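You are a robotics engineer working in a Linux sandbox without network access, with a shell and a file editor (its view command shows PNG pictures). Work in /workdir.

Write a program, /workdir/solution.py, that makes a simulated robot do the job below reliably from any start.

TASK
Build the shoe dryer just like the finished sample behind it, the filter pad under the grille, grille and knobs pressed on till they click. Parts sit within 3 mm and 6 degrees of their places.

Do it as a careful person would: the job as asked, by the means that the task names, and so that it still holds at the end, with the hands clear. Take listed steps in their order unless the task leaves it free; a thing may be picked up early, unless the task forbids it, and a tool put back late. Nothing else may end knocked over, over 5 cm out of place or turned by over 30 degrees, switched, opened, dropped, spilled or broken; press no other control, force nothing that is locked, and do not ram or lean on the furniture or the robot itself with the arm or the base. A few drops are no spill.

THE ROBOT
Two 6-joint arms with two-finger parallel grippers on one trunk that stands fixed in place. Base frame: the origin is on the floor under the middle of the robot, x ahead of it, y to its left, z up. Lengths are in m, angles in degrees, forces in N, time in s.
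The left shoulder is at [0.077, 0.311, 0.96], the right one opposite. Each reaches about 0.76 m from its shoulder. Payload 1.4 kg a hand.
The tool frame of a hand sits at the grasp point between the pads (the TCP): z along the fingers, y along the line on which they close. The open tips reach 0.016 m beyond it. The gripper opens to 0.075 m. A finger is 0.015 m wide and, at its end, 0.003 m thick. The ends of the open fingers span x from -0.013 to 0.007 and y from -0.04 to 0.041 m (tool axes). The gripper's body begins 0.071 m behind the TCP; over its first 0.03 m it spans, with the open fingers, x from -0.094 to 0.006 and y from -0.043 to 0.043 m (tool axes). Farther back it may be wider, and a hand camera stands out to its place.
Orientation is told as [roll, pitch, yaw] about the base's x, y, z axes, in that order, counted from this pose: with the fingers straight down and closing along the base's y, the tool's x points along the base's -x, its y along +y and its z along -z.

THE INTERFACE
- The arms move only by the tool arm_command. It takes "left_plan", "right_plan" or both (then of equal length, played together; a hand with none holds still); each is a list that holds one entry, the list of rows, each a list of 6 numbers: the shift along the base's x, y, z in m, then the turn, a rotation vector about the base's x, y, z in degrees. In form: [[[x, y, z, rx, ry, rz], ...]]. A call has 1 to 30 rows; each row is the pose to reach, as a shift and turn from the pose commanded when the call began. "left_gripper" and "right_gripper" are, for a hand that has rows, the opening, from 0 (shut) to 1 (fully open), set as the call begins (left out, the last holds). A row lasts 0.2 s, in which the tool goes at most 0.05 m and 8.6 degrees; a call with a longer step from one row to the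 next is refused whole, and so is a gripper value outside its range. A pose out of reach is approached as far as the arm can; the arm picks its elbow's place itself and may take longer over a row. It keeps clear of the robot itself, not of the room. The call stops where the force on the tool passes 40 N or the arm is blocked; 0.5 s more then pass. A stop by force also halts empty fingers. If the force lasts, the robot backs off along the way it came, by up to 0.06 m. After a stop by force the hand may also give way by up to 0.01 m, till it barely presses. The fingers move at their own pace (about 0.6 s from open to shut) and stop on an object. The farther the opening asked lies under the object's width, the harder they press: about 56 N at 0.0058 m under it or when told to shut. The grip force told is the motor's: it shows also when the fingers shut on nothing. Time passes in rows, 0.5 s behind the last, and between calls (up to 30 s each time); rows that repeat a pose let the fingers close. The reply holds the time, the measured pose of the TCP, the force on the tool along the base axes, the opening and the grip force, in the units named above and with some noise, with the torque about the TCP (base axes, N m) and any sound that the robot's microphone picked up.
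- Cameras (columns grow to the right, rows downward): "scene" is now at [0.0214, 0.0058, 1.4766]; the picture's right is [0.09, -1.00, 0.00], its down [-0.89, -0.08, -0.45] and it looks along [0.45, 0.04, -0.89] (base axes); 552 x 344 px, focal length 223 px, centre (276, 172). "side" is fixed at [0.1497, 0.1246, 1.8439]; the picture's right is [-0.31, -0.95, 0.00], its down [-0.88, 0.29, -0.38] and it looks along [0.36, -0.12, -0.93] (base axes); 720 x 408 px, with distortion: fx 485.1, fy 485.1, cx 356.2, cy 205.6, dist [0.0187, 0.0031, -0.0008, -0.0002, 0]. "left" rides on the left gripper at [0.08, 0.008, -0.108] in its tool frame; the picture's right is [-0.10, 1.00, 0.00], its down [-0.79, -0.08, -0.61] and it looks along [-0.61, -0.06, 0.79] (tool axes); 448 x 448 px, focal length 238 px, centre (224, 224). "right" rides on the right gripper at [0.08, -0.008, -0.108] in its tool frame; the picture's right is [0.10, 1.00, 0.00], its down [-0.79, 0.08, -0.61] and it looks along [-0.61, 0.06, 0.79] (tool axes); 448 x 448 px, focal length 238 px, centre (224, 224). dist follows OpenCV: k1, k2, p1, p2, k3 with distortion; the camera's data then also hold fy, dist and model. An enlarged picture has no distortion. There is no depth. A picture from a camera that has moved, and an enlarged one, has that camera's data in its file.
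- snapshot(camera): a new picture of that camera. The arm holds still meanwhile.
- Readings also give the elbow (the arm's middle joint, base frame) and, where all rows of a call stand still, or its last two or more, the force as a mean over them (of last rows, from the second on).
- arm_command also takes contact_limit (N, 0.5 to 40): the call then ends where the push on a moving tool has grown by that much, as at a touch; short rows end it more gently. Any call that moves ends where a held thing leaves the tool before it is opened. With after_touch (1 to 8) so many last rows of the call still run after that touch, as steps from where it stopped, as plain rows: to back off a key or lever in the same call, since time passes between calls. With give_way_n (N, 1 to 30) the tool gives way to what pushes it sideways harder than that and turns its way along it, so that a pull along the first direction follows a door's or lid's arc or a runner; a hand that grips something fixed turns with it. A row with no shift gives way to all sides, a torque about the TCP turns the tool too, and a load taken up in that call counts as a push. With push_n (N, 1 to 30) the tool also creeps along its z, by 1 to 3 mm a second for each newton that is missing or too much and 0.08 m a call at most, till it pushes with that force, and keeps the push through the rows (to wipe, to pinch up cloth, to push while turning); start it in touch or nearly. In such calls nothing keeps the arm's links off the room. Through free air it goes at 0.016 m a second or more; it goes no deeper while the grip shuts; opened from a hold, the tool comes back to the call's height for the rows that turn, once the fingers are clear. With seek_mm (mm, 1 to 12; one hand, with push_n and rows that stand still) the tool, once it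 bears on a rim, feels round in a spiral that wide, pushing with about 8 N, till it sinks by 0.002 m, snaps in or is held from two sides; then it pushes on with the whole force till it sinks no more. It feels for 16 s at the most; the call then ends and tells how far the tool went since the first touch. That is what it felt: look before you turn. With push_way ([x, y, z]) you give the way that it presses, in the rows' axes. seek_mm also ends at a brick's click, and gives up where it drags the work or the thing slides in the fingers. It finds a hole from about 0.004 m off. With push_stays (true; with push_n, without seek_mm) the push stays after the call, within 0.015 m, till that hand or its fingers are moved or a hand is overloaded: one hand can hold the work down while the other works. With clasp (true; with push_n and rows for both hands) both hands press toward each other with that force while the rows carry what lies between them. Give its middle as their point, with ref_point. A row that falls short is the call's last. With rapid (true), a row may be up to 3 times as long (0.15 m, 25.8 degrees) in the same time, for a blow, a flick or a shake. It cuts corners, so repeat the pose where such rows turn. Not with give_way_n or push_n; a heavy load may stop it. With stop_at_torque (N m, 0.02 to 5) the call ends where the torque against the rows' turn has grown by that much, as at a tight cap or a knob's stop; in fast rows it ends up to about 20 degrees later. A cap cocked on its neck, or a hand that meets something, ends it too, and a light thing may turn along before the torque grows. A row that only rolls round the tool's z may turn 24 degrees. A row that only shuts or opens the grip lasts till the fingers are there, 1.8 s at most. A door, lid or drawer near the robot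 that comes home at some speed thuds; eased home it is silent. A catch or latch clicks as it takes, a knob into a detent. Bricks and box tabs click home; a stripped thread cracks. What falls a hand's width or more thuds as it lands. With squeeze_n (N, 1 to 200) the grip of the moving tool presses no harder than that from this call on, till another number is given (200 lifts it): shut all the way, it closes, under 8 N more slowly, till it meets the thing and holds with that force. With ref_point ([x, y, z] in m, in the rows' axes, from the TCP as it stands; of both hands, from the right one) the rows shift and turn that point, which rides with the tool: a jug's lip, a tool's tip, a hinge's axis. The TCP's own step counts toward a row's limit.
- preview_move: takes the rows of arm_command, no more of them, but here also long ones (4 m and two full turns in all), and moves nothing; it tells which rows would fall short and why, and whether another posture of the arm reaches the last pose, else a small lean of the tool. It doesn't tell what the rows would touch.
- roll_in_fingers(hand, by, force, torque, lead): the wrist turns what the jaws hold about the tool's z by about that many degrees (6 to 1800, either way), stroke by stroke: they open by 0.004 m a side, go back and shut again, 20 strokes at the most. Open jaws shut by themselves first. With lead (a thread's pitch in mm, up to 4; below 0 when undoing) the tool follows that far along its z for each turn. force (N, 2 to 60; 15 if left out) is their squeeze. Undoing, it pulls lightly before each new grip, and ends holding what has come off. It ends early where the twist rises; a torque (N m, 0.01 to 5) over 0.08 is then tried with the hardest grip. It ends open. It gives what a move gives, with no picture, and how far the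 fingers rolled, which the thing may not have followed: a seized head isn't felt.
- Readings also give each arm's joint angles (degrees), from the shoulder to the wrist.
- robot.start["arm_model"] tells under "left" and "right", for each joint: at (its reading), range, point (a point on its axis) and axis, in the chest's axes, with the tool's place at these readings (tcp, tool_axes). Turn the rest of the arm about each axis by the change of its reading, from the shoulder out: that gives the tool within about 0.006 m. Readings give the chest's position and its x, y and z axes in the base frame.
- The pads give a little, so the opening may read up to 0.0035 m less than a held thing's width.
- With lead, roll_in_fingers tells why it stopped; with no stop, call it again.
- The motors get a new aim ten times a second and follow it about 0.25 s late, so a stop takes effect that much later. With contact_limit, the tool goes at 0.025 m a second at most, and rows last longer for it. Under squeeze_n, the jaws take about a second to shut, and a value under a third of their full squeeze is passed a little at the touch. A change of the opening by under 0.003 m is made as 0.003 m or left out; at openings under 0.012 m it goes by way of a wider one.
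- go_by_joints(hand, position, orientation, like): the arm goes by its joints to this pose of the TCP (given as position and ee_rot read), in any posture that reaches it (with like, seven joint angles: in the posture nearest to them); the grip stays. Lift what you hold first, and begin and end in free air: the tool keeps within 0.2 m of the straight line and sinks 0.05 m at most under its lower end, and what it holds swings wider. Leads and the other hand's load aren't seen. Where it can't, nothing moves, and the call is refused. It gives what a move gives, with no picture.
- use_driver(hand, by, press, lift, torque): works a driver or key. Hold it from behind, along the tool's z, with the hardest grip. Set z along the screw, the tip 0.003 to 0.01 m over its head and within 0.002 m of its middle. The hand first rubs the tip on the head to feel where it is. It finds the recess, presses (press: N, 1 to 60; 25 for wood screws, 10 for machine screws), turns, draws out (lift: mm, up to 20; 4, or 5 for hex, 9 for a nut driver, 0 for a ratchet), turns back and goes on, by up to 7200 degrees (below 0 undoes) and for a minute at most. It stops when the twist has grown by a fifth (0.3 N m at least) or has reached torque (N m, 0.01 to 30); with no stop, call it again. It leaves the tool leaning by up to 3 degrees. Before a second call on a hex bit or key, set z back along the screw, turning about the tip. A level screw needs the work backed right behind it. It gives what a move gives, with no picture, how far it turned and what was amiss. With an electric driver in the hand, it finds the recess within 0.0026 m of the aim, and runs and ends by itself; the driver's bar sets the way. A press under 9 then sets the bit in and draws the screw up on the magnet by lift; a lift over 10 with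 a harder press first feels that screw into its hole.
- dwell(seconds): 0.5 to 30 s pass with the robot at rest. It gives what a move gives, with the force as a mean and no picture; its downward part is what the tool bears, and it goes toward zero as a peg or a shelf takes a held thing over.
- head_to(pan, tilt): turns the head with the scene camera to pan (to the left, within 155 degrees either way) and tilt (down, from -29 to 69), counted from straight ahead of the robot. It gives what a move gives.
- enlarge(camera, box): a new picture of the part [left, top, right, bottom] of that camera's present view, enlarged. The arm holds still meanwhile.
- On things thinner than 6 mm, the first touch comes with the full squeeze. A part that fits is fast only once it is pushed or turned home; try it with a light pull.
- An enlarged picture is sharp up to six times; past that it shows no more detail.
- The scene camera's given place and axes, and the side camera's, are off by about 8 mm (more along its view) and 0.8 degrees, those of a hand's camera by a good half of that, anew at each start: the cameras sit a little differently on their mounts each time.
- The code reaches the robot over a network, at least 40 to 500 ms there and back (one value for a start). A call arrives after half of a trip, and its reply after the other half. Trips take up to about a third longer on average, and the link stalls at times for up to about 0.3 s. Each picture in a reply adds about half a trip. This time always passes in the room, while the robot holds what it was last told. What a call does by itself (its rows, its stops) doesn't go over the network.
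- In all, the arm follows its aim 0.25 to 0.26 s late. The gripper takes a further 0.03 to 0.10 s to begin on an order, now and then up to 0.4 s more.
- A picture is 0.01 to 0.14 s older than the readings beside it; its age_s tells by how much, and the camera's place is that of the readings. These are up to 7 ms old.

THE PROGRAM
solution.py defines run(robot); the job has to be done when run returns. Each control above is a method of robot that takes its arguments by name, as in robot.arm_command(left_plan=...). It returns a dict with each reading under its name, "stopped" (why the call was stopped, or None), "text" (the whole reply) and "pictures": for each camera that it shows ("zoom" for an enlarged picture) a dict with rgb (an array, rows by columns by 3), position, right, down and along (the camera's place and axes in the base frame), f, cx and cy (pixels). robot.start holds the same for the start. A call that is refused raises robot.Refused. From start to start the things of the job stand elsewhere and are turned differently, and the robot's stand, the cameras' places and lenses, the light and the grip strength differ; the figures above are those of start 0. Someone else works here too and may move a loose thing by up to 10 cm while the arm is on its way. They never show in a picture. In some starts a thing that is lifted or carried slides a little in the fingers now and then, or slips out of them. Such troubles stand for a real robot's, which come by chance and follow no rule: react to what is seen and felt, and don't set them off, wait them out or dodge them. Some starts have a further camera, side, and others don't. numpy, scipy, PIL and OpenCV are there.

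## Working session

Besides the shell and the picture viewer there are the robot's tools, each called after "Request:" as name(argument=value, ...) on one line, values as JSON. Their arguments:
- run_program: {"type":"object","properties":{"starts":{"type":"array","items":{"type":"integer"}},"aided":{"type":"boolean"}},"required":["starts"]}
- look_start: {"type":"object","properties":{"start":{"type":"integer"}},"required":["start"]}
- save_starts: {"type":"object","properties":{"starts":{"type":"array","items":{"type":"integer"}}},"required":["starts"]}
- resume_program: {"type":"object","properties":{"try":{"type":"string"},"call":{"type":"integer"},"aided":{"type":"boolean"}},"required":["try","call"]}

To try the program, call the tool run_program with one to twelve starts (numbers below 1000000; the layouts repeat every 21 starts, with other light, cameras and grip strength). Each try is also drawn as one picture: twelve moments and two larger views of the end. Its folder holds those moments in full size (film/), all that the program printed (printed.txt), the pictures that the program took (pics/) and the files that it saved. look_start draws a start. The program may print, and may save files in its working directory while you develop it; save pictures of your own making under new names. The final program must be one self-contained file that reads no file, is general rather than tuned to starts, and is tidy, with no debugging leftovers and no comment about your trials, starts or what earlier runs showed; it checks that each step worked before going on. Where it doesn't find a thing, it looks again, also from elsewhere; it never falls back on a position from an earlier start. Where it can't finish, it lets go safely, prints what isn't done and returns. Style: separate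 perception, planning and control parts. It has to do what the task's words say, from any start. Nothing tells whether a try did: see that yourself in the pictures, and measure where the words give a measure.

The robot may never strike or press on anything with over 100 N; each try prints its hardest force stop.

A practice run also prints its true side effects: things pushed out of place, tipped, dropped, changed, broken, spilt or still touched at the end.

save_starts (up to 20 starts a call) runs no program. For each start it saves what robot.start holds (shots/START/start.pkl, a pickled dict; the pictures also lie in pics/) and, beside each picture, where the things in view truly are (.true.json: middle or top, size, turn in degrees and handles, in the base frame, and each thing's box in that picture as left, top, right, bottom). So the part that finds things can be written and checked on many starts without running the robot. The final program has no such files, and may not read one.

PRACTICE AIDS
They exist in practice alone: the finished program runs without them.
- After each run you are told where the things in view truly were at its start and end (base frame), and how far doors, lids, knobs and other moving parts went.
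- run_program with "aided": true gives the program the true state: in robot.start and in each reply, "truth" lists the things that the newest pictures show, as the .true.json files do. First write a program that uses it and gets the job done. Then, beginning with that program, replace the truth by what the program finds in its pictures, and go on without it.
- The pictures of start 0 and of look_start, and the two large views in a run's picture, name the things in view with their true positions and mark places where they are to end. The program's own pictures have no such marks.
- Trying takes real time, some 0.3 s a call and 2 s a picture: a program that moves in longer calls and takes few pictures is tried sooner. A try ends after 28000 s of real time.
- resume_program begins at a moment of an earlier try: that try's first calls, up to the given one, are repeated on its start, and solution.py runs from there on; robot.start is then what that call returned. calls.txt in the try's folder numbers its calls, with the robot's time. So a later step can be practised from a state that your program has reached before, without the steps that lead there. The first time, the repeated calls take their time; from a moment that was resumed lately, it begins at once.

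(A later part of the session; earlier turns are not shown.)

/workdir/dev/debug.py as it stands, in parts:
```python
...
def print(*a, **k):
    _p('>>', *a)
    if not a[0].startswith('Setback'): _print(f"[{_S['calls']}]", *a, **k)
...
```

```bash
cd /workdir && cat src/b_models.py; cat dev/debug.py
```

```text
# ======================================================================================================
# Models: the parts, the dryer base and the robot
# ======================================================================================================


SHARP, SMOOTH, RIDGE, LINE, DARK, VENT = range(6)


def hull_edges(hull):
    """The ends of a convex hull's edges, each with the normals of its two faces."""
    normals = hull.equations[:, :3]
    for a, (corners, neighbours) in enumerate(zip(hull.simplices, hull.neighbors)):
        for k, b in enumerate(neighbours):
            if b > a and normals[a] @ normals[b] < 0.99999:
                yield hull.points[np.delete(corners, k)], normals[[a, b]]


class Shape:
    """Convex solids and markings (given in mm), kept as the edges that a camera can see of them.

    The edges of `sharp` solids show as outlines and as creases, those of `smooth` solids only as outlines, and those
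    of `ridges` only as creases. `lines`, `dark` patches and rows of `vents` are (polygon, face normal) pairs.
    `pits` holds the (width, depth, x, y) of holes in the plane z = 0.
    """

    def __init__(self, sharp=(), smooth=(), ridges=(), lines=(), dark=(), vents=(), pits=()):
        edges, self.solids, self.planes, self.pits = [], [], [], np.reshape(pits, (-1, 4)) * MM
        for role, bodies in ((SHARP, sharp), (SMOOTH, smooth), (RIDGE, ridges)):
            for hull in (ConvexHull(points * MM) for points in bodies):
                edges += [(ends, pair, role if pair[0] @ pair[1] < 0.8 else SMOOTH) for ends, pair in hull_edges(hull)]
                if role != RIDGE:
                    self.solids.append(hull.points[hull.vertices])
                    self.planes.append(hull.equations[np.unique(hull.equations.round(4), axis=0, return_index=True)[1]])
        for role, markings in ((LINE, lines), (DARK, dark), (VENT, vents)):
            for polygon, normal in markings:
                sense = 1 if np.cross(polygon[1] - polygon[0], polygon[2] - polygon[1]) @ normal > 0 else -1
                corners = polygon[::sense] * MM
                edges += [(ends, [normal, normal], role) for ends in zip(corners, np.roll(corners, -1, axis=0))]
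        self.ends, self.normals, self.roles = map(np.array, zip(*edges))
        self.points = np.vstack(self.solids)
        self.low, self.high = self.points.min(0), self.points.max(0)
        self.middle = (self.low + self.high) / 2
        self.radius = norm(self.points - self.middle).max()

    def lowest(self, T):
        return apply(T, self.points)[..., 2].min(-1)

    def encloses(self, points, depth):
        """Which points lie deeper than that in its solids, and not in one of its pits."""
        inside = np.any([(points @ planes[:, :3].T + planes[:, 3]).max(1) < -depth for planes in self.planes], axis=0)
        in_pit = (abs(points[:, None, :2] - self.pits[:, 2:]) < self.pits[:, :2] / 2 + depth).all(2).any(1)
        return inside & ~(in_pit & (points[:, 2] > -SOCKET_DEPTH * MM - depth))

    @cached_property
    def corners(self):
        return np.array(list(itertools.product(*zip(self.low, self.high))))

    @cached_property
    def skin(self):
        """Points about 1 cm apart on the boxes round its solids."""
        points = []
        for solid in self.solids:
            low, high = solid.min(0), solid.max(0)
            marks = [np.linspace(a, b, 2 + int((b - a) / 0.016)) for a, b in zip(low, high)]
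            grid = np.array(list(itertools.product(*marks)))
            points.append(grid[((grid == low) | (grid == high)).sum(1) >= 2])
        return np.vstack(points)


UP = (0, 0, 1)
FULL_OPENING = 0.075
PINCH = 0.009        # how far beyond the TCP the fingers hold a part
SPIGOT = 14          # height of a duct's narrow top, which a nozzle's collar slips over
BASE_HEIGHT = 50
SOCKET_DEPTH = 20

# The base's frame lies in the middle of its top: x to the right and y to the back, seen from the front.
DUCT_SOCKETS = [(x, 30.2) for x in (-93, -31, 31, 93)]
WELL, SLOT = (-70, -31.7), (0, -31.7)
PINS = [(48, -31.7), (98, -31.7)]
OPENINGS = [(38.6, 30.6, *p) for p in DUCT_SOCKETS] + [(67.1, 39.1, *WELL), (22.8, 34.9, *SLOT)]
HOUSING = cuboid(249.8, 123.7, -46, 0)
BASE = Shape(sharp=[HOUSING], smooth=[cylinder(2.85, 0, 12, *p, sides=12) for p in PINS],
             dark=[(rect(w, d, 0.5, x, y), UP) for w, d, x, y in OPENINGS], pits=np.array(OPENINGS) - [4, 4, 0, 0])
SAMPLE = Shape(sharp=[HOUSING], dark=[(rect(72, 44, 6, *WELL), UP)]
               + [(rect(3.2, 27, -61.9, 51.3 + 7 * i, -23.5)[:, [0, 2, 1]], (0, -1, 0)) for i in range(9)])


def duct_shape(height):
    body = np.vstack([rect(29.2, 21.2, 0), cuboid(31.85, 23.9, 2.8, height - SPIGOT)])
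    return Shape(sharp=[body, cuboid(26, 18, height - SPIGOT, height)], dark=[(rect(23, 15, height), UP)])


def shoe_shape():
    profile = [(9.8, 17), (-9.7, 17), (-31, 31.5), (-31, 38.5), (-28, 42.7), (5.7, 42.7), (9.8, 37.7)]
    return Shape(sharp=[cuboid(34, 26, 0, 16)], smooth=[rounded(prism(profile, 28, 0), 3)],
                 vents=[(rect(20, 2.4, 46, 0, 6 * i - 23), UP) for i in range(5)])


def mitten_shape():
    half = [(14.4, 18.3), (17.9, 35.8), (15.1, 50.2), (9.6, 55)]
    head = rounded(prism(half + [(-x, z) for x, z in half], 15.8, 1), 3)
    vents = [(rect(2.4, 23.2, side * 11.2, 6 * i - 9, 37.5)[:, [0, 2, 1]], (0, side, 0))
             for side in (-1, 1) for i in range(4)]
    return Shape(sharp=[cuboid(34, 26, 0, 15.8)], smooth=[head], vents=vents)


def block_shape(w, d, h, r):
    inset = r * (1 - np.sqrt(0.5))
    return Shape(smooth=[rounded(cuboid(w - 2 * r, d - 2 * r, r, h - r), r)],
                 ridges=[cuboid(w - 2 * inset, d - 2 * inset, inset, h - inset)])


def grille_shape():
    return Shape(sharp=[cuboid(72, 43.8, 0, 11.8)], lines=[(rect(58.2, 29.8, 11.8), UP)])


@dataclass(eq=False)
class Kind:
    """A kind of part. Its frame lies in the middle of its foot, z upward."""
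    name: str
    shape: Shape
    colour: str
    grips: list            # (closing axis, width in mm, pinch point in mm, cost)
    turns: int = 2         # it looks the same after a full turn divided by this
    flips: bool = False    # it looks the same upside down
    entry: float = 0       # how far it slides in or on before it is seated
    drop: float = 0        # how much of that way it falls, since the fingers can't follow
    squeeze: float = 200
    clicks: bool = False
    faces: tuple = ()      # what tells top (1) from bottom (-1): (side, light spots, dark spots, head start)

    @property
    def is_round(self):
        return self.turns > 2

    @property
    def flip(self):
        return shift(z=self.shape.high[2]) @ rot(0, np.pi)

    @cached_property
    def twins(self):
        """Poses in its own frame in which it looks the same."""
        turns = rot(2, np.arange(self.turns) * 2 * np.pi / self.turns)
        return np.concatenate([turns, turns @ self.flip]) if self.flips else turns

    def uprightness(self, T):
        return (T @ self.twins)[:, 2, 2].max()

    def is_upright(self, T):
        return self.uprightness(T) > np.cos(10 * DEG)

    def rest_like(self, T):
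        """The way of resting that is nearest to the pose T."""
        rests = np.concatenate([rest @ self.twins for rest in self.rests])
        return rests[(rests[:, 2, :3] @ T[2, :3]).argmax()]

    def tools(self, skews, tilts, pinch=PINCH):
        """Tool poses on it, in its own frame, with its width between the fingers and the cost of each."""
        tilts, grips = rot(1, np.pi + np.array(tilts) * DEG) @ shift(z=-pinch), {}
        for (axis, width, point, cost), twin, side, skew in itertools.product(self.grips, self.twins, (0, 180), skews):
            hand = twin @ shift(*np.array(point) * MM) @ rot(2, (side + skew + 90 * (axis == "x")) * DEG)
            ahead, aside, _ = apply(inv(hand), self.shape.skin).T
            span = 2 * abs(aside[ahead < 0.02]).max() if skew else width * MM
            if not skew or span < FULL_OPENING - 0.008:
                grips[tuple(hand[:3, [1, 3]].ravel().round(4) + 0.0)] = hand @ tilts, span, cost + abs(skew) / 20
        tools, widths, costs = zip(*grips.values())
        costs = np.repeat(costs, len(tilts)) + (pinch - PINCH) / 0.003
        return np.concatenate(tools), np.repeat(widths, len(tilts)), costs

    @cached_property
    def grasps(self):
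        return self.tools([0], range(0, 360, 5))

    @cached_property
    def far_grasps(self):
        """Grasps that are askew or shallow: only good for fetching it from where no other reaches."""
        skews = [0] if self.is_round else [-42, -30, -16, 0, 16, 30, 42]
        sets = [self.tools(skews, range(-70, -15, 3)), self.tools(skews, range(-68, -44), PINCH + 0.005)]
        return tuple(map(np.concatenate, zip(*sets)))

    def stances(self, ups, apart):
        """Its poses on a level top, middle over the origin, with each direction up that isn't like an earlier one."""
        chosen, poses = np.empty((0, 3)), []
        for up in ups:
            if (self.twins[:, :3, :3] @ up @ chosen.T).max(initial=-1) < np.cos(apart * DEG):
                chosen, T = np.vstack([chosen, up]), twist(np.r_[0, 0, 0, turn_between(up, UP)])
                poses.append(shift(*-(T[:2, :3] @ self.shape.middle), -self.shape.lowest(T)) @ T)
        return poses

    @cached_property
    def rests(self):
        """The ways in which it can lie on a level top and not tip over at a touch, upright first."""
        centre = np.mean([solid.mean(0) for solid in self.shape.solids], axis=0)
        faces = -ConvexHull(self.shape.points).equations[:, :3]
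        ups = np.vstack([faces, directions(20000)])
        heights = ((centre - self.shape.points) @ ups.T).max(0)
        steady = [ups[k] for k in np.argsort(heights[:len(faces)])
                  if heights[ups @ ups[k] > np.cos(14 * DEG)].min() > heights[k] - 1e-6]
        return self.stances([UP, *steady], 21)

    @cached_property
    def leans(self):
        """The ways in which it can lean on other things."""
        return self.stances(directions(400), 14)


def across(x, y, z, cost=0.0):
    return [("x", x, (0, 0, z), cost), ("y", y, (0, 0, z), cost)]


def duct(name, height, best):
    grips = across(32, 24, best) + across(32, 24, height - 21, 0.25) + across(32, 24, height - 7, 0.9)
    return Kind(name, duct_shape(height), "grey", grips, entry=0.02)


def knob(name, colour):
    shape = Shape(sharp=[cylinder(13.6, 0, 18)], dark=[(circle(4, 0), (0, 0, -1))])
    grips = [("x", 27.6, (0, 0, 12.5), 0), ("x", 27.6, (0, 0, 5.5), 1)]
    faces = (1, circle(8, 18), circle(8, 18), 0.25), (-1, circle(8, 0), circle(1.8, 0), 0)
    return Kind(name, shape, colour, grips, turns=24, entry=0.011, clicks=True, faces=faces)


def slats(side, z):
    """The grille's slats lie just under its top, and so deep inside when it is seen from below."""
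    spots = np.array([(x, y, z) for x in range(-16, 17, 8) for y in range(-6, 7, 3)])
    return side, spots, np.vstack([spots + [2.6, 0, 0], spots - [2.6, 0, 0]]), 0


DUCTS = LONG_DUCT, SHORT_DUCT = duct("long duct", 134, 86), duct("short duct", 94, 58)
SHOE = Kind("shoe nozzle", shoe_shape(), "orange",
            [("x", 34, (0, -3, 31), 0), ("y", 47, (0, -10.5, 36), 0.1), ("x", 34, (0, -25, 38), 0.8),
             ("x", 34, (0, 5, 38), 0.8), ("y", 47, (9, -10.5, 37), 0.9), ("y", 47, (-9, -10.5, 37), 0.9),
             ("x", 34, (0, -14, 28), 1.2)], turns=1, entry=0.014)
SHOE_REVERSED = shift(y=-0.022) @ rot(2, np.pi)   # from above, it looks nearly the same like this
MITTEN = Kind("mitten nozzle", mitten_shape(), "teal",
              [*across(42, 22, 36), ("x", 39, (0, 0, 47), 0.8), ("y", 22, (0, 0, 51), 0.6),
               ("y", 22, (12, 0, 46), 0.8)], entry=0.014)
PAD = Kind("filter pad", block_shape(60, 31.9, 18.1, 2.5), "yellow", across(60, 32, 16) + [("y", 32, (18, 0, 16), 1.2)],
           flips=True, entry=0.02, drop=0.014, squeeze=8)
CEDAR = Kind("cedar block", block_shape(16, 27.9, 45, 1.6), "brown",
             across(16, 28, 35) + across(16, 28, 42, 0.7) + [("x", 16, (0, 7, 41), 0.9), ("y", 28, (5, 0, 36), 1)],
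             flips=True, entry=0.02)
GRILLE = Kind("filter grille", grille_shape(), "grey",
              [("y", 44, (0, 0, 11), 0), ("x", 72, (0, 0, 11), 1.2), ("y", 44, (22, 0, 11), 1.6),
               ("y", 44, (22, 0, 1), 1.6)], entry=0.002, clicks=True, faces=(slats(1, 11.2), slats(-1, 8.8)))
HEAT_KNOB, TIMER_KNOB = knob("heat knob", "red"), knob("timer knob", "blue")
DRYER_BASE = Kind("dryer base", BASE, "white", [], turns=1)
SAMPLE_BASE = Kind("sample's base", SAMPLE, "white", [], turns=1)

# Boxes of hue (degrees), saturation and value, in pictures that are balanced on the white base.
COLOURS = {
    "grey": [((-180, 180), (0, 0.17), (0, 0.6)), ((190, 290), (0, 0.45), (0, 0.72)),
             ((-180, 180), (0, 0.4), (0, 0.15))],
    "orange": [((14, 34), (0.62, 1), (0.2, 1)), ((25, 44), (0.55, 1), (0.88, 1))],
    "teal": [((172, 202), (0.35, 1), (0.04, 1)), ((172, 202), (0.18, 1), (0.8, 1))],
    "yellow": [((44, 68), (0.4, 1), (0.2, 1))],
    "brown": [((6, 23), (0.42, 1), (0.05, 0.9))],
    "red": [((-20, 7), (0.45, 1), (0.08, 1)), ((-20, 5), (0.2, 1), (0.8, 1))],
    "blue": [((207, 245), (0.4, 1), (0.1, 1)), ((207, 245), (0.2, 1), (0.8, 1))],
    "white": [((-180, 180), (0, 0.17), (0.45, 1))],
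}
# The hands' cameras also see the parts in deep shade and, at a flat angle, with glare.
SHADE_AND_GLARE = {
    "orange": [((4, 22), (0.75, 1), (0, 0.7))],
    "teal": [((162, 202), (0.35, 1), (0, 0.4))],
    "yellow": [((37, 68), (0.55, 1), (0, 0.7)), ((44, 68), (0.14, 1), (0.55, 1))],
    "brown": [((2, 23), (0.55, 1), (0, 0.4))],
    "red": [((-22, 9), (0.55, 1), (0, 0.4)), ((-30, 0), (0.1, 1), (0.7, 1))],
    "blue": [((207, 250), (0.5, 1), (0, 0.4)), ((207, 245), (0.2, 1), (0.7, 1))],
}
HAND_COLOURS = {name: boxes + SHADE_AND_GLARE.get(name, []) for name, boxes in COLOURS.items()}




# ---------------------------------------------------------------- development only
import time as _time, pickle as _pickle, traceback as _tb
np.set_printoptions(precision=1, suppress=True, linewidth=200)
_S = dict(truth=None, n=0, calls=0, b=None, t0=_time.time(), pics=[])
def _e(A, B): return difference(A, B) / spread(1, 1)
def _p(*a):
    with open('log.txt', 'a') as f: _print(re.sub(' +', ' ', ' '.join(map(str, (f"[{_S['calls']}]", *a)))).replace('[ ', '[').replace(' ]', ']'), file=f)
_print = print
def print(*a, **k):
    _p('>>', *a)
    if not a[0].startswith('Setback'): _print(f"[{_S['calls']}]", *a, **k)
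def _wrap(owner, name):
    def deco(f):
        g = globals(); old = g[name] if owner is None else getattr(owner, name)
        new = lambda *a, **k: f(old, *a, **k)
        g.__setitem__(name, new) if owner is None else setattr(owner, name, new)
    return deco
def _draw(v, items, others=(), text='', size=448):
    k = size / v.rgb.shape[0]; im = cv2.resize(v.rgb, None, fx=k, fy=k, interpolation=cv2.INTER_AREA)
    for (sh, T), col in zip(items, ((0, 255, 0), (255, 0, 255), (0, 255, 255))):
        for p in edge_points(sh, T, v, [o for o in others if o[0] is not sh or not np.allclose(o[1], T, atol=.02)], gap=5 / k, most=3000).pixels:
            cv2.circle(im, tuple(((p + .5) * k * 16 - 8).astype(int)), 12, col, -1, cv2.LINE_AA, 4)
    cv2.putText(im, text, (3, 14), 0, .5, (255, 255, 0)); return im
def _save(tag, ims):
    cv2.imwrite(f"d{_S['calls']:04d}_{tag}.jpg", np.hstack(ims)[..., ::-1], [cv2.IMWRITE_JPEG_QUALITY, 88])
def _rec(tag, kind, T, views, others):
    names = {id(v): k for k, v in globals().items() if isinstance(v, Shape)} | {id(v.shape): k + '.shape' for k, v in globals().items() if isinstance(v, Kind)} | {id(v): f'FINGERS[{k}]' for k, v in FINGERS.items()} | {id(v): f'LINKS[{k}]' for k, v in enumerate(LINKS)}
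    _pickle.dump(dict(tag=tag, kind=kind.name, T=T, views=[(cv2.imencode('.jpg', v.rgb, [cv2.IMWRITE_JPEG_QUALITY, 97])[1], v.f, v.centre, v.T) for v in views], others=[(names[id(s)], X) for s, X in others], truth=_S['truth'], W=_S.get('W'), hold=_S['b'].load and _S['b'].load.hold), open(f"r{_S['calls']:04d}.pkl", 'wb'))
def _true(kind, T):
    ts = [t for t in _S['truth'] or () if t['name'] == kind.name]
    if not ts: return ''
    c = middle_of(kind.shape, T); W = _S.get('W', np.eye(4)); c = apply(W, c[None])[0]
    t = min(ts, key=lambda t: norm(np.array(t['centre']) - c))
    return f"e{(c - t['centre']) * 1000} t{t['tilt']}"
@_wrap(Link, 'call')
def _(old, self, control, **k):
    _S['calls'] += 1; r = old(self, control, **k)
    if r.get('truth'): _S['truth'] = r['truth']
    if control == 'arm_command':
        h = [l for l in r['text'].split('\n') if 'heard' in l]
        for hand in SIDES:
            F = np.array(r[hand + '_ft_force'])
            if hand + '_plan' in k and not _S.get('lower'):
                _S.setdefault('F', []).append(norm(F))
                if norm(F) > 12: _p('   force', hand, F, [f.name for f in _tb.extract_stack() if f.name not in ('_', '<lambda>')][-4:-1])
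        if h or r['stopped']: _p('   !!', h, r['stopped'])
    return r
@_wrap(Eyes, 'discover')
def _(old, self):
    r = old(self)
    if r:
        B = self.scene.base; _p('base', B[:3, 3] * 1000, np.arctan2(B[1, 0], B[0, 0]) / DEG, [(s.kind.name[:5], round(s.place[0, 3] * 1000), round(s.place[0, 0])) for s in self.scene.seats[2:]], self.head.gains * 100)
    else: _p('discover failed')
    return r
@_wrap(Eyes, 'search')
def _(old, self, view, robot, changed):
    before = list(self.scene.parts); miss = self.scene.missing(); old(self, view, robot, changed)
    new = [p for p in self.scene.parts if p not in before]
    if miss:
        _p('search: missing', len(miss), 'found', [(p.kind.name, (p.T[:3, 3] * 1000).round().tolist(), round(p.T[2, 2], 1)) for p in new] if len(new) < 4 else len(new), 'still', [k.name for k in self.scene.missing()])
        im = view.rgb.copy()
        for p in self.scene.parts:
            for x in edge_points(p.kind.shape, p.T, view, gap=4).pixels: cv2.circle(im, tuple(x.round().astype(int)), 0, (0, 255, 0) if p in new else (255, 0, 255))
        _save('search', [im]); _pickle.dump((view.rgb, view.f, view.centre, view.T, self.scene.base, [(p.kind.name, p.T) for p in before], [k.name for k in miss]), open(f"s{_S['calls']:04d}.pkl", 'wb'))
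    if 'W' not in _S and _S['truth'] and len(self.scene.parts) > 8:
        A = np.array([middle_of(p.kind.shape, p.T) for p in self.scene.parts]); ts = _S['b'].link.robot.start['truth'] + _S['truth']
        Bm = np.array([min((t['centre'] for t in ts if t['name'] == p.kind.name), key=lambda c: norm(c - a), default=a) for p, a in zip(self.scene.parts, A)])
        x = least_squares(lambda x: (apply(twist(np.r_[x[:3], 0, 0, x[3]]), A) - Bm).ravel() * 1000, np.zeros(4), loss='soft_l1').x
        W = twist(np.r_[x[:3], 0, 0, x[3]]); B = W @ self.scene.base
        Bt = shift(*B[:2, 3].round(2), .79) @ rot(2, round(np.arctan2(B[1, 0], B[0, 0]) / DEG / 15) * 15 * DEG)
        _p('true base?', B[:3, 3] * 1000, _e(B, Bt)); _S['W'] = Bt @ inv(self.scene.base) if norm(_e(B, Bt)[:2]) < 2.5 else W
@_wrap(Builder, 'calibrate')
def _(old, self, arm):
    r = old(self, arm); m = arm.model
    if m.sightings: _p('calib', arm.hand, len(m.sightings), 'res', (np.array([untwist(a @ m.camera(q) @ s) for q, a, s, w in m.sightings]) / spread(1, 1)).std(0), m.errors / np.r_[[DEG] * 9, spread(1, 1), spread(1, 1)], self.eyes.cameras[arm.hand].gains * 100)
    return r
@_wrap(None, 'locate')
def _(old, kind, poses, view, reach, sigma, others=(), *a, **k):
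    r = old(kind, poses, view, reach, sigma, others, *a, **k); _S['loc'] = (r, view, others); return r
@_wrap(Eyes, 'calibrate')
def _(old, self, hand):
    n = len(self.models[hand].sightings); r = old(self, hand); f, v, o = _S['loc']
    if n == len(self.models[hand].sightings): _p('  calib view failed', f.fit and (f.fit.quality, f.fit.count)); _save('calib', [_draw(v, [(BASE, f.T), (BASE, self.scene.base)], o)])
    return r
@_wrap(Eyes, 'find_fingertips')
def _(old, self, hand, views):
    m = self.models[hand]; a = inv(m.mount)[:3, 3]; old(self, hand, views)
    _p('tips', hand, m.tcps and ((m.tcps[0] - a) * 1000, (m.tcps[0] - inv(m.mount)[:3, 3]) * 1000))
    _save('tips', [_draw(View(v.rgb, v.f, v.centre, m.mount), [(fingertips(self.link.opening(hand)), np.eye(4))], size=672) for v in views[:2]])
@_wrap(None, 'identify')
def _(old, kind, point, above, near, base, others):
    t = _time.time(); f = old(kind, point, above, near, base, others); point = np.array(point)
    _p(f'   identify {kind.name} {f.score:.2f}', 'at', middle_of(kind.shape, f.T) * 1000, 'tilt', round(np.degrees(np.arccos(np.clip(f.T[2, 2], -1, 1)))), _true(kind, f.T), f'{_time.time() - t:.0f}s')
    _rec('ident', kind, (point, base, f.T), [near, above], others); _save('ident', [_draw(v, [(kind.shape, f.T)], others, f'{f.score:.2f}') for v in (near, above)]); return f
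@_wrap(Eyes, 'search_changes')
def _(old, self, view, robot, changed):
    n = len(self.scene.parts); old(self, view, robot, changed)
    for p in self.scene.parts[n:]: _p('suspect', p.kind.name, p.T[:3, 3] * 1000, _true(p.kind, p.T))
import os as _os
_n = re.search(r'start(\d+)', _os.getcwd()); DROPS = 0.35 if _n and 1000 <= int(_n[1]) < 4000 else 0; NOZZLES = _n and 3000 <= int(_n[1]) < 4000; KNOBS = _n and 2000 <= int(_n[1]) < 3000
@_wrap(Arm, 'follow')
def _(old, self, path, pace):
    b = _S['b']; rng = _S.setdefault('rng', np.random.default_rng(int(abs(b.link.robot.start['left_position'][0]) * 1e5)))
    if DROPS and b.load and b.load.arm is self and b.load.held and rng.random() < (b.load.kind.is_round if KNOBS else b.load.kind in (SHOE, MITTEN) if NOZZLES else DROPS) and _S.setdefault('drops', []).count(b.load.kind) < 1:
        _S['drops'].append(b.load.kind); full = np.vstack([self.q, path]); s = rng.random() * (len(full) - 1) * (.5 if NOZZLES else 1); k = int(s)
        old(self, np.vstack([full[1:k + 1], full[k] + (s - k) * (full[k + 1] - full[k])]), pace)
        if NOZZLES: self.glide(shift(z=.04) @ self.aim); self.glide(self.aim @ shift(z=PINCH) @ rot(1, np.arcsin(-self.aim[2, 0]) - (-10 if abs(self.aim[2, 0]) > .5 else 60) * DEG) @ shift(z=-PINCH))
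        _p('DROP', b.load.kind.name, (self.tool @ b.load.hold)[:3, 3] * 1000); self.open(b.load.width + .02); self.shut(200); return
    return old(self, path, pace)
@_wrap(Eyes, 'part_on_table')
def _(old, self, hand, part, reach):
    r = old(self, hand, part, reach); f, v, o = _S['loc']
    _p(f'   look {f.score:.2f}', 'moved', _e(part.T, f.T), _true(part.kind, f.T), 'tool err', _e(_S['b'].arms[hand].tool, f.T @ _S['move'].grasp) if reach < .01 else '')
    _rec('look', part.kind, part.T, [v], o); _save('look', [_draw(v, [(part.kind.shape, f.T)], o, f'{f.score:.2f}')]); return r
@_wrap(None, 'best_fit')
def _(old, kind, guesses, cov, views, others, slack):
    r = old(kind, guesses, cov, views, others, slack); _S.setdefault('bf', []).append((r, views, others)); return r
def _last(kind, T, tag):
    L = _S.pop('bf'); f, views, o = next((x for x in L if T is not None and np.allclose(x[0].T, T)), L[0])
    _rec(tag, kind, T if T is not None else f.T, views, o)
    _save(tag, [_draw(v, [(kind.shape, f.T), (BASE, _S['b'].scene.base)], o + [(kind.shape, f.T)], f'{f.score:.2f}') for v in views])
    return f'{L[0][0].score:.2f}' + (f'/{max(x[0].score for x in L[1:]):.2f}' if L[1:] else '')
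@_wrap(Eyes, 'hold_of')
def _(old, self, hand, kind, hold, *a):
    _S.pop('bf', 0); r = old(self, hand, kind, hold, *a); pin = inv(hold) @ shift(z=PINCH)
    _p('   hold', _last(kind, None, 'hold'), r is not None and _e(hold @ pin, r @ pin), 'w', self.link.opening(hand)); return r
@_wrap(Eyes, 'at_seat')
def _(old, self, hand, seat, hold=None, part=None, learn=False):
    _S.pop('bf', 0); kind = seat.kind; r = old(self, hand, seat, hold, part, learn); sc = _last(kind, r and r[0], 'seat')
    pin = inv(hold) @ shift(z=PINCH) if hold is not None else None
    _p('   seat' if hold is not None else '   left', sc, r and _e(r[1], r[0]), 'dhold', r and hold is not None and _e(hold @ pin, r[2] @ pin)[[0, 1, 2, 4]], r and _true(kind, r[0])); return r
@_wrap(Builder, 'lower')
def _(old, self, height, count):
    arm = self.load.arm; T0 = arm.tool; g = arm.send; log = []; _S['lower'] = True
    def send(qs, **k):
        g(qs, **k); F = self.link.reply[arm.hand + '_ft_force']; log.append(f"{norm(difference(T0, arm.aim)[:3]) * 1000:.0f}:{(T0[2, 3] - arm.tool[2, 3]) * 1000:.1f}/{F[2]:.0f},{np.hypot(*F[:2]):.0f}N")
    arm.send = send
    try: r = old(self, height, count)
    finally: del arm.send; _S['lower'] = False
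    _p(f'   lower {height * 1000:.1f}', *log, r, _e(T0, arm.tool)[:2]); return r
@_wrap(Builder, 'carry_out')
def _(old, self, m):
    _S['move'] = m; tl = lambda T: round(np.degrees(np.arccos(np.clip(-T[2, 2], -1, 1))) * (1 if T[2, 0] <= 0 else -1))
    _p(f"== {m.part.kind.name} {self.working[m.arm].hand} {'seat' if m.seat else 'table'}{' skewed' * bool(m.skewed)} cost {m.cost:.1f} w {m.width * 1000:.0f} tilt {tl(m.part.T @ m.grasp)}>{tl(m.place @ m.grasp)} from {m.part.T[:3, 3] * 1000} to {m.place[:3, 3] * 1000} t={self.link.reply['t']:.0f} real={_time.time() - _S['t0']:.0f}")
    return old(self, m)
@_wrap(Builder, 'build')
def _(old, self):
    _S['b'] = self
    try: return old(self)
    except Setback: raise
    except Exception: _p(_tb.format_exc()); print('CRASH', _tb.format_exc()[-500:])
    finally: import resource; print(f"end t={self.link.reply['t']:.0f} real={_time.time() - _S['t0']:.0f} cpu={_time.process_time():.0f} {resource.getrusage(0).ru_maxrss // 1000}MB"); _p('forces', np.percentile(_S['F'], [50, 90, 99, 100]))
```

```bash
cd /workdir && sed -n 85,135p runs/044_start119/calls.txt | cut -c1-200; ls runs/044_start119/pics | grep png | sed -n 30,70p | tr '\n' ' '
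```

```text
85 162.7 s arm_command
86 162.8 s enlarge
87 162.9 s enlarge
88 163.1 s enlarge
89 163.2 s enlarge
90 163.3 s enlarge
91 163.5 s enlarge
92 166.5 s arm_command
93 173.2 s arm_command
94 175.4 s arm_command
95 175.5 s enlarge
96 177.8 s arm_command
97 180.1 s arm_command
98 182.3 s arm_command
99 182.4 s enlarge
100 184.1 s arm_command
101 186.7 s arm_command
102 188.1 s arm_command
103 189.1 s arm_command
104 191.2 s arm_command
105 198.0 s arm_command
106 200.2 s arm_command
107 200.3 s enlarge
108 200.4 s enlarge
109 200.6 s enlarge
110 200.7 s enlarge
111 200.9 s enlarge
112 201.0 s enlarge
113 202.7 s enlarge
114 209.4 s arm_command
115 210.2 s arm_command
116 210.3 s enlarge
117 218.7 s arm_command
118 219.5 s arm_command
119 221.7 s arm_command
120 228.3 s arm_command
121 231.9 s arm_command
122 232.0 s enlarge
123 234.7 s arm_command
124 236.9 s arm_command
125 237.0 s enlarge
126 238.9 s arm_command
127 240.6 s arm_command
128 240.7 s enlarge
129 247.5 s arm_command
130 248.7 s arm_command
131 248.8 s enlarge
132 251.2 s arm_command
133 253.0 s arm_command
134 254.2 s arm_command
135 256.4 s arm_command
065_zoom.png 070_zoom.png 073_zoom.png 076_right.png 077_zoom.png 078_zoom.png 083_right.png 084_zoom.png 085_zoom.png 089_right.png 091_zoom.png 092_zoom.png 094_right.png 095_zoom.png 096_zoom.png 099_right.png 1000_zoom.png 1002_zoom.png 1009_zoom.png 100_zoom.png 1010_zoom.png 1011_zoom.png 1012_zoom.png 1013_zoom.png 1014_zoom.png 1017_zoom.png 101_zoom.png 1020_zoom.png 1023_zoom.png 1025_zoom.png 1033_zoom.png 1034_zoom.png 1035_zoom.png 1036_zoom.png 1037_zoom.png 1038_zoom.png 1041_zoom.png 1044_zoom.png 1047_zoom.png 1048_zoom.png 1054_zoom.png 
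```

```bash
cd /workdir && cat > dev/mp.py <<'E'
import sys, cv2, numpy as np, glob
run, cols, h = sys.argv[1], int(sys.argv[2]), int(sys.argv[3])
ims=[]
for n in sys.argv[4].split(','):
    f=glob.glob(f'runs/{run}/pics/{int(n):03d}_*.png')[0]
    im=cv2.imread(f); k=h/im.shape[0]; im=cv2.resize(im,None,fx=k,fy=k,interpolation=cv2.INTER_AREA)
    g=float(sys.argv[5]) if len(sys.argv)>5 else 1
    im=(255*(im/255.)**g).astype(np.uint8)
    cv2.putText(im,f.split('/')[-1],(3,14),0,.5,(0,255,255)); ims.append(im)
w=max(i.shape[1] for i in ims); ims=[np.pad(i,((0,h-i.shape[0]),(0,w-i.shape[1]),(0,0))) for i in ims]
while len(ims)%cols: ims.append(0*ims[0])
cv2.imwrite('v/a.png',np.vstack([np.hstack(ims[i:i+cols]) for i in range(0,len(ims),cols)]))
E
ls runs/044_start119/pics | grep png | sort -n | awk -F_ '$1>100 && $1<200' | tr '\n' ' '; sed -n 1,12p runs/044_start119/calls.txt
```

```text
101_zoom.png 105_zoom.png 106_zoom.png 107_zoom.png 108_zoom.png 109_zoom.png 110_zoom.png 115_zoom.png 119_zoom.png 129_zoom.png 130_zoom.png 131_zoom.png 132_zoom.png 133_zoom.png 134_zoom.png 135_zoom.png 139_zoom.png 146_zoom.png 150_zoom.png 153_zoom.png 157_zoom.png 165_zoom.png 166_zoom.png 167_zoom.png 168_zoom.png 169_zoom.png 170_zoom.png 171_zoom.png 173_zoom.png 178_zoom.png 181_zoom.png 185_zoom.png 187_zoom.png 194_zoom.png 195_zoom.png 196_zoom.png 197_zoom.png 198_zoom.png 199_zoom.png 1 3.4 s arm_command
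2 7.6 s arm_command
3 7.7 s snapshot
4 9.2 s head_to
5 9.3 s snapshot
6 9.5 s enlarge
7 9.8 s enlarge
8 10.4 s enlarge
9 14.3 s arm_command
10 16.2 s arm_command
11 16.3 s enlarge
12 16.4 s enlarge
```

```bash
cd /workdir && python3 dev/mp.py 044_start119 4 330 115,119,135,139,146,150,153,157,171,173,178,181 0.7
```

```text
(no output)
```

View /workdir/v/a.png

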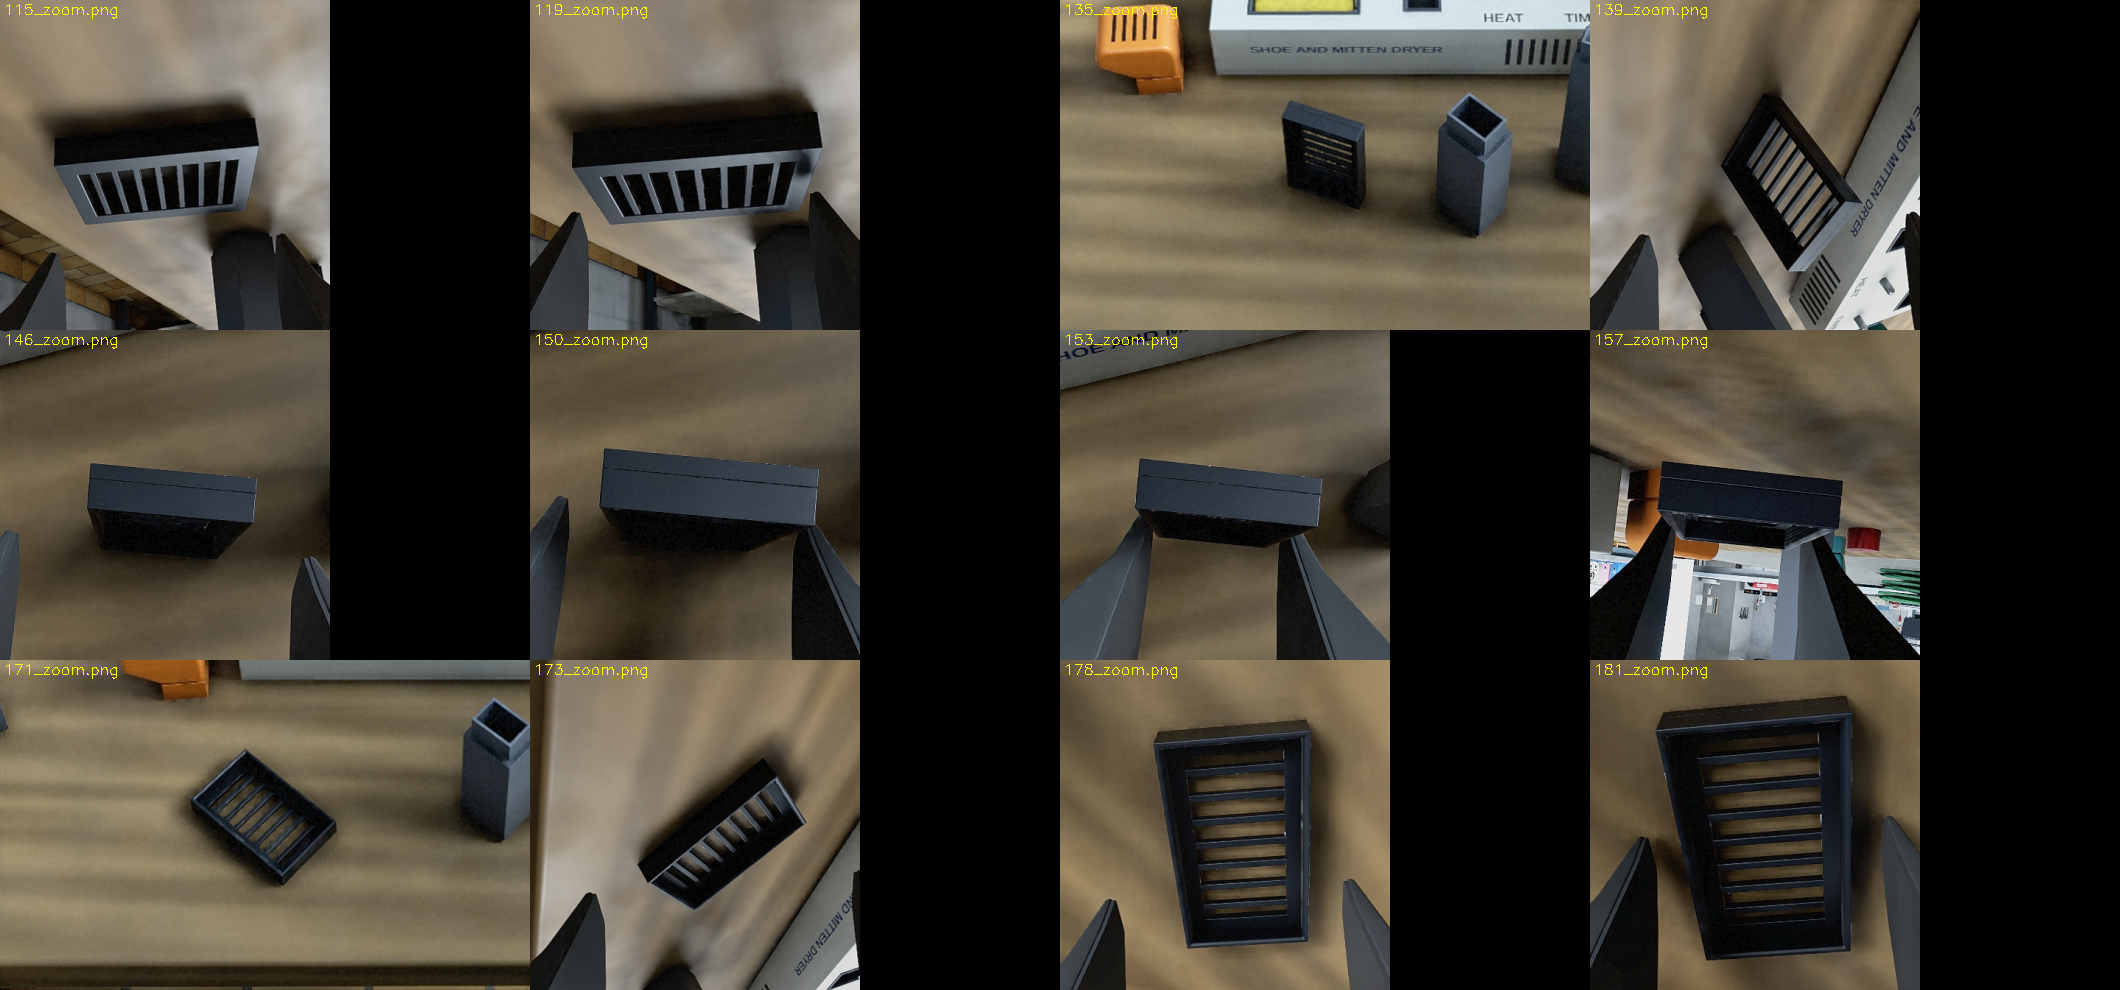

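```bash
cd /workdir && ls runs/044_start119/pics | grep png | sort -n | awk -F_ '$1>180 && $1<420{printf "%s ", $1}'; python3 dev/mp.py 044_start119 6 300 178,181,185,187,$(ls runs/044_start119/pics | grep png | sort -n | awk -F_ '$1>193 && $1<330{print $1}' | python3 -c "
import sys
n=[int(x) for x in sys.stdin]
out=[]
import cv2
for k in n:
    im=cv2.imread(f'runs/044_start119/pics/{k:03d}_zoom.png')
    if im is not None and im.shape[0]==im.shape[1]: out.append(k)
print(','.join(map(str,out[:20])))") 0.7
```

```text
181 185 187 194 195 196 197 198 199 202 210 214 216 217 218 226 227 228 231 232 233 236 238 246 247 248 249 250 251 252 254 259 262 265 267 274 275 276 277 278 279 282 285 289 291 297 298 299 300 301 302 303 306 310 313 320 323 324 330 331 332 333 334 335 336 339 343 346 350 352 358 359 360 361 362 363 364 366 371 378 381 383 390 391 392 393 394 395 396 398 402 409 412 414 [ WARN:0@0.057] global loadsave.cpp:275 findDecoder imread_('runs/044_start119/pics/216_zoom.png'): can't open/read file: check file path/integrity
[ WARN:0@0.068] global loadsave.cpp:275 findDecoder imread_('runs/044_start119/pics/226_zoom.png'): can't open/read file: check file path/integrity
[ WARN:0@0.079] global loadsave.cpp:275 findDecoder imread_('runs/044_start119/pics/231_zoom.png'): can't open/read file: check file path/integrity
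```

View /workdir/v/a.png

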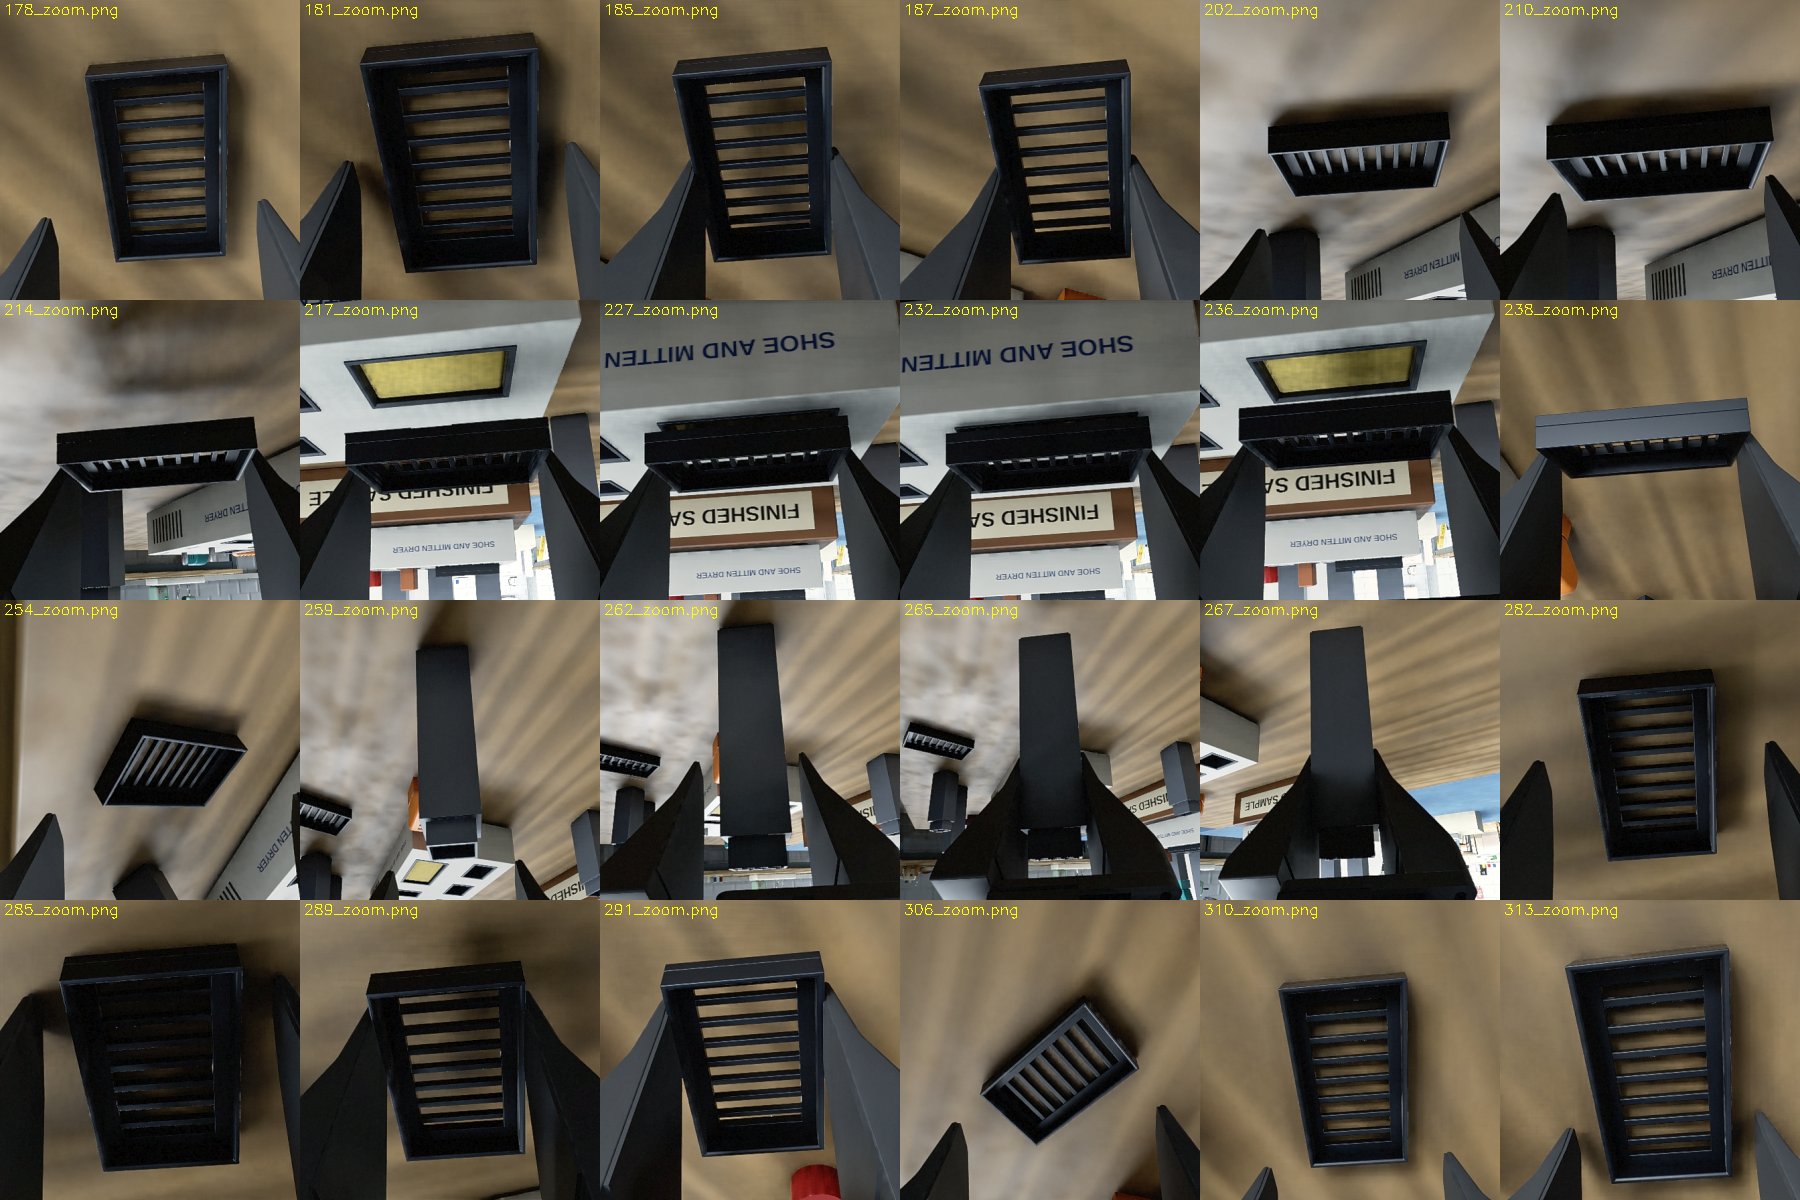

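```bash
cd /workdir && python3 dev/mp.py 044_start119 6 300 $(ls runs/044_start119/pics | grep zoom.png | sort -n | awk -F_ '$1>290 && $1<600{print $1}' | python3 -c "
import sys
n=[int(x) for x in sys.stdin]
out=[]
import cv2
for k in n:
    im=cv2.imread(f'runs/044_start119/pics/{k:03d}_zoom.png')
    if im is not None and im.shape[0]==im.shape[1]: out.append(k)
print(','.join(map(str,out[:36])))") 0.7
```

```text
(no output)
```

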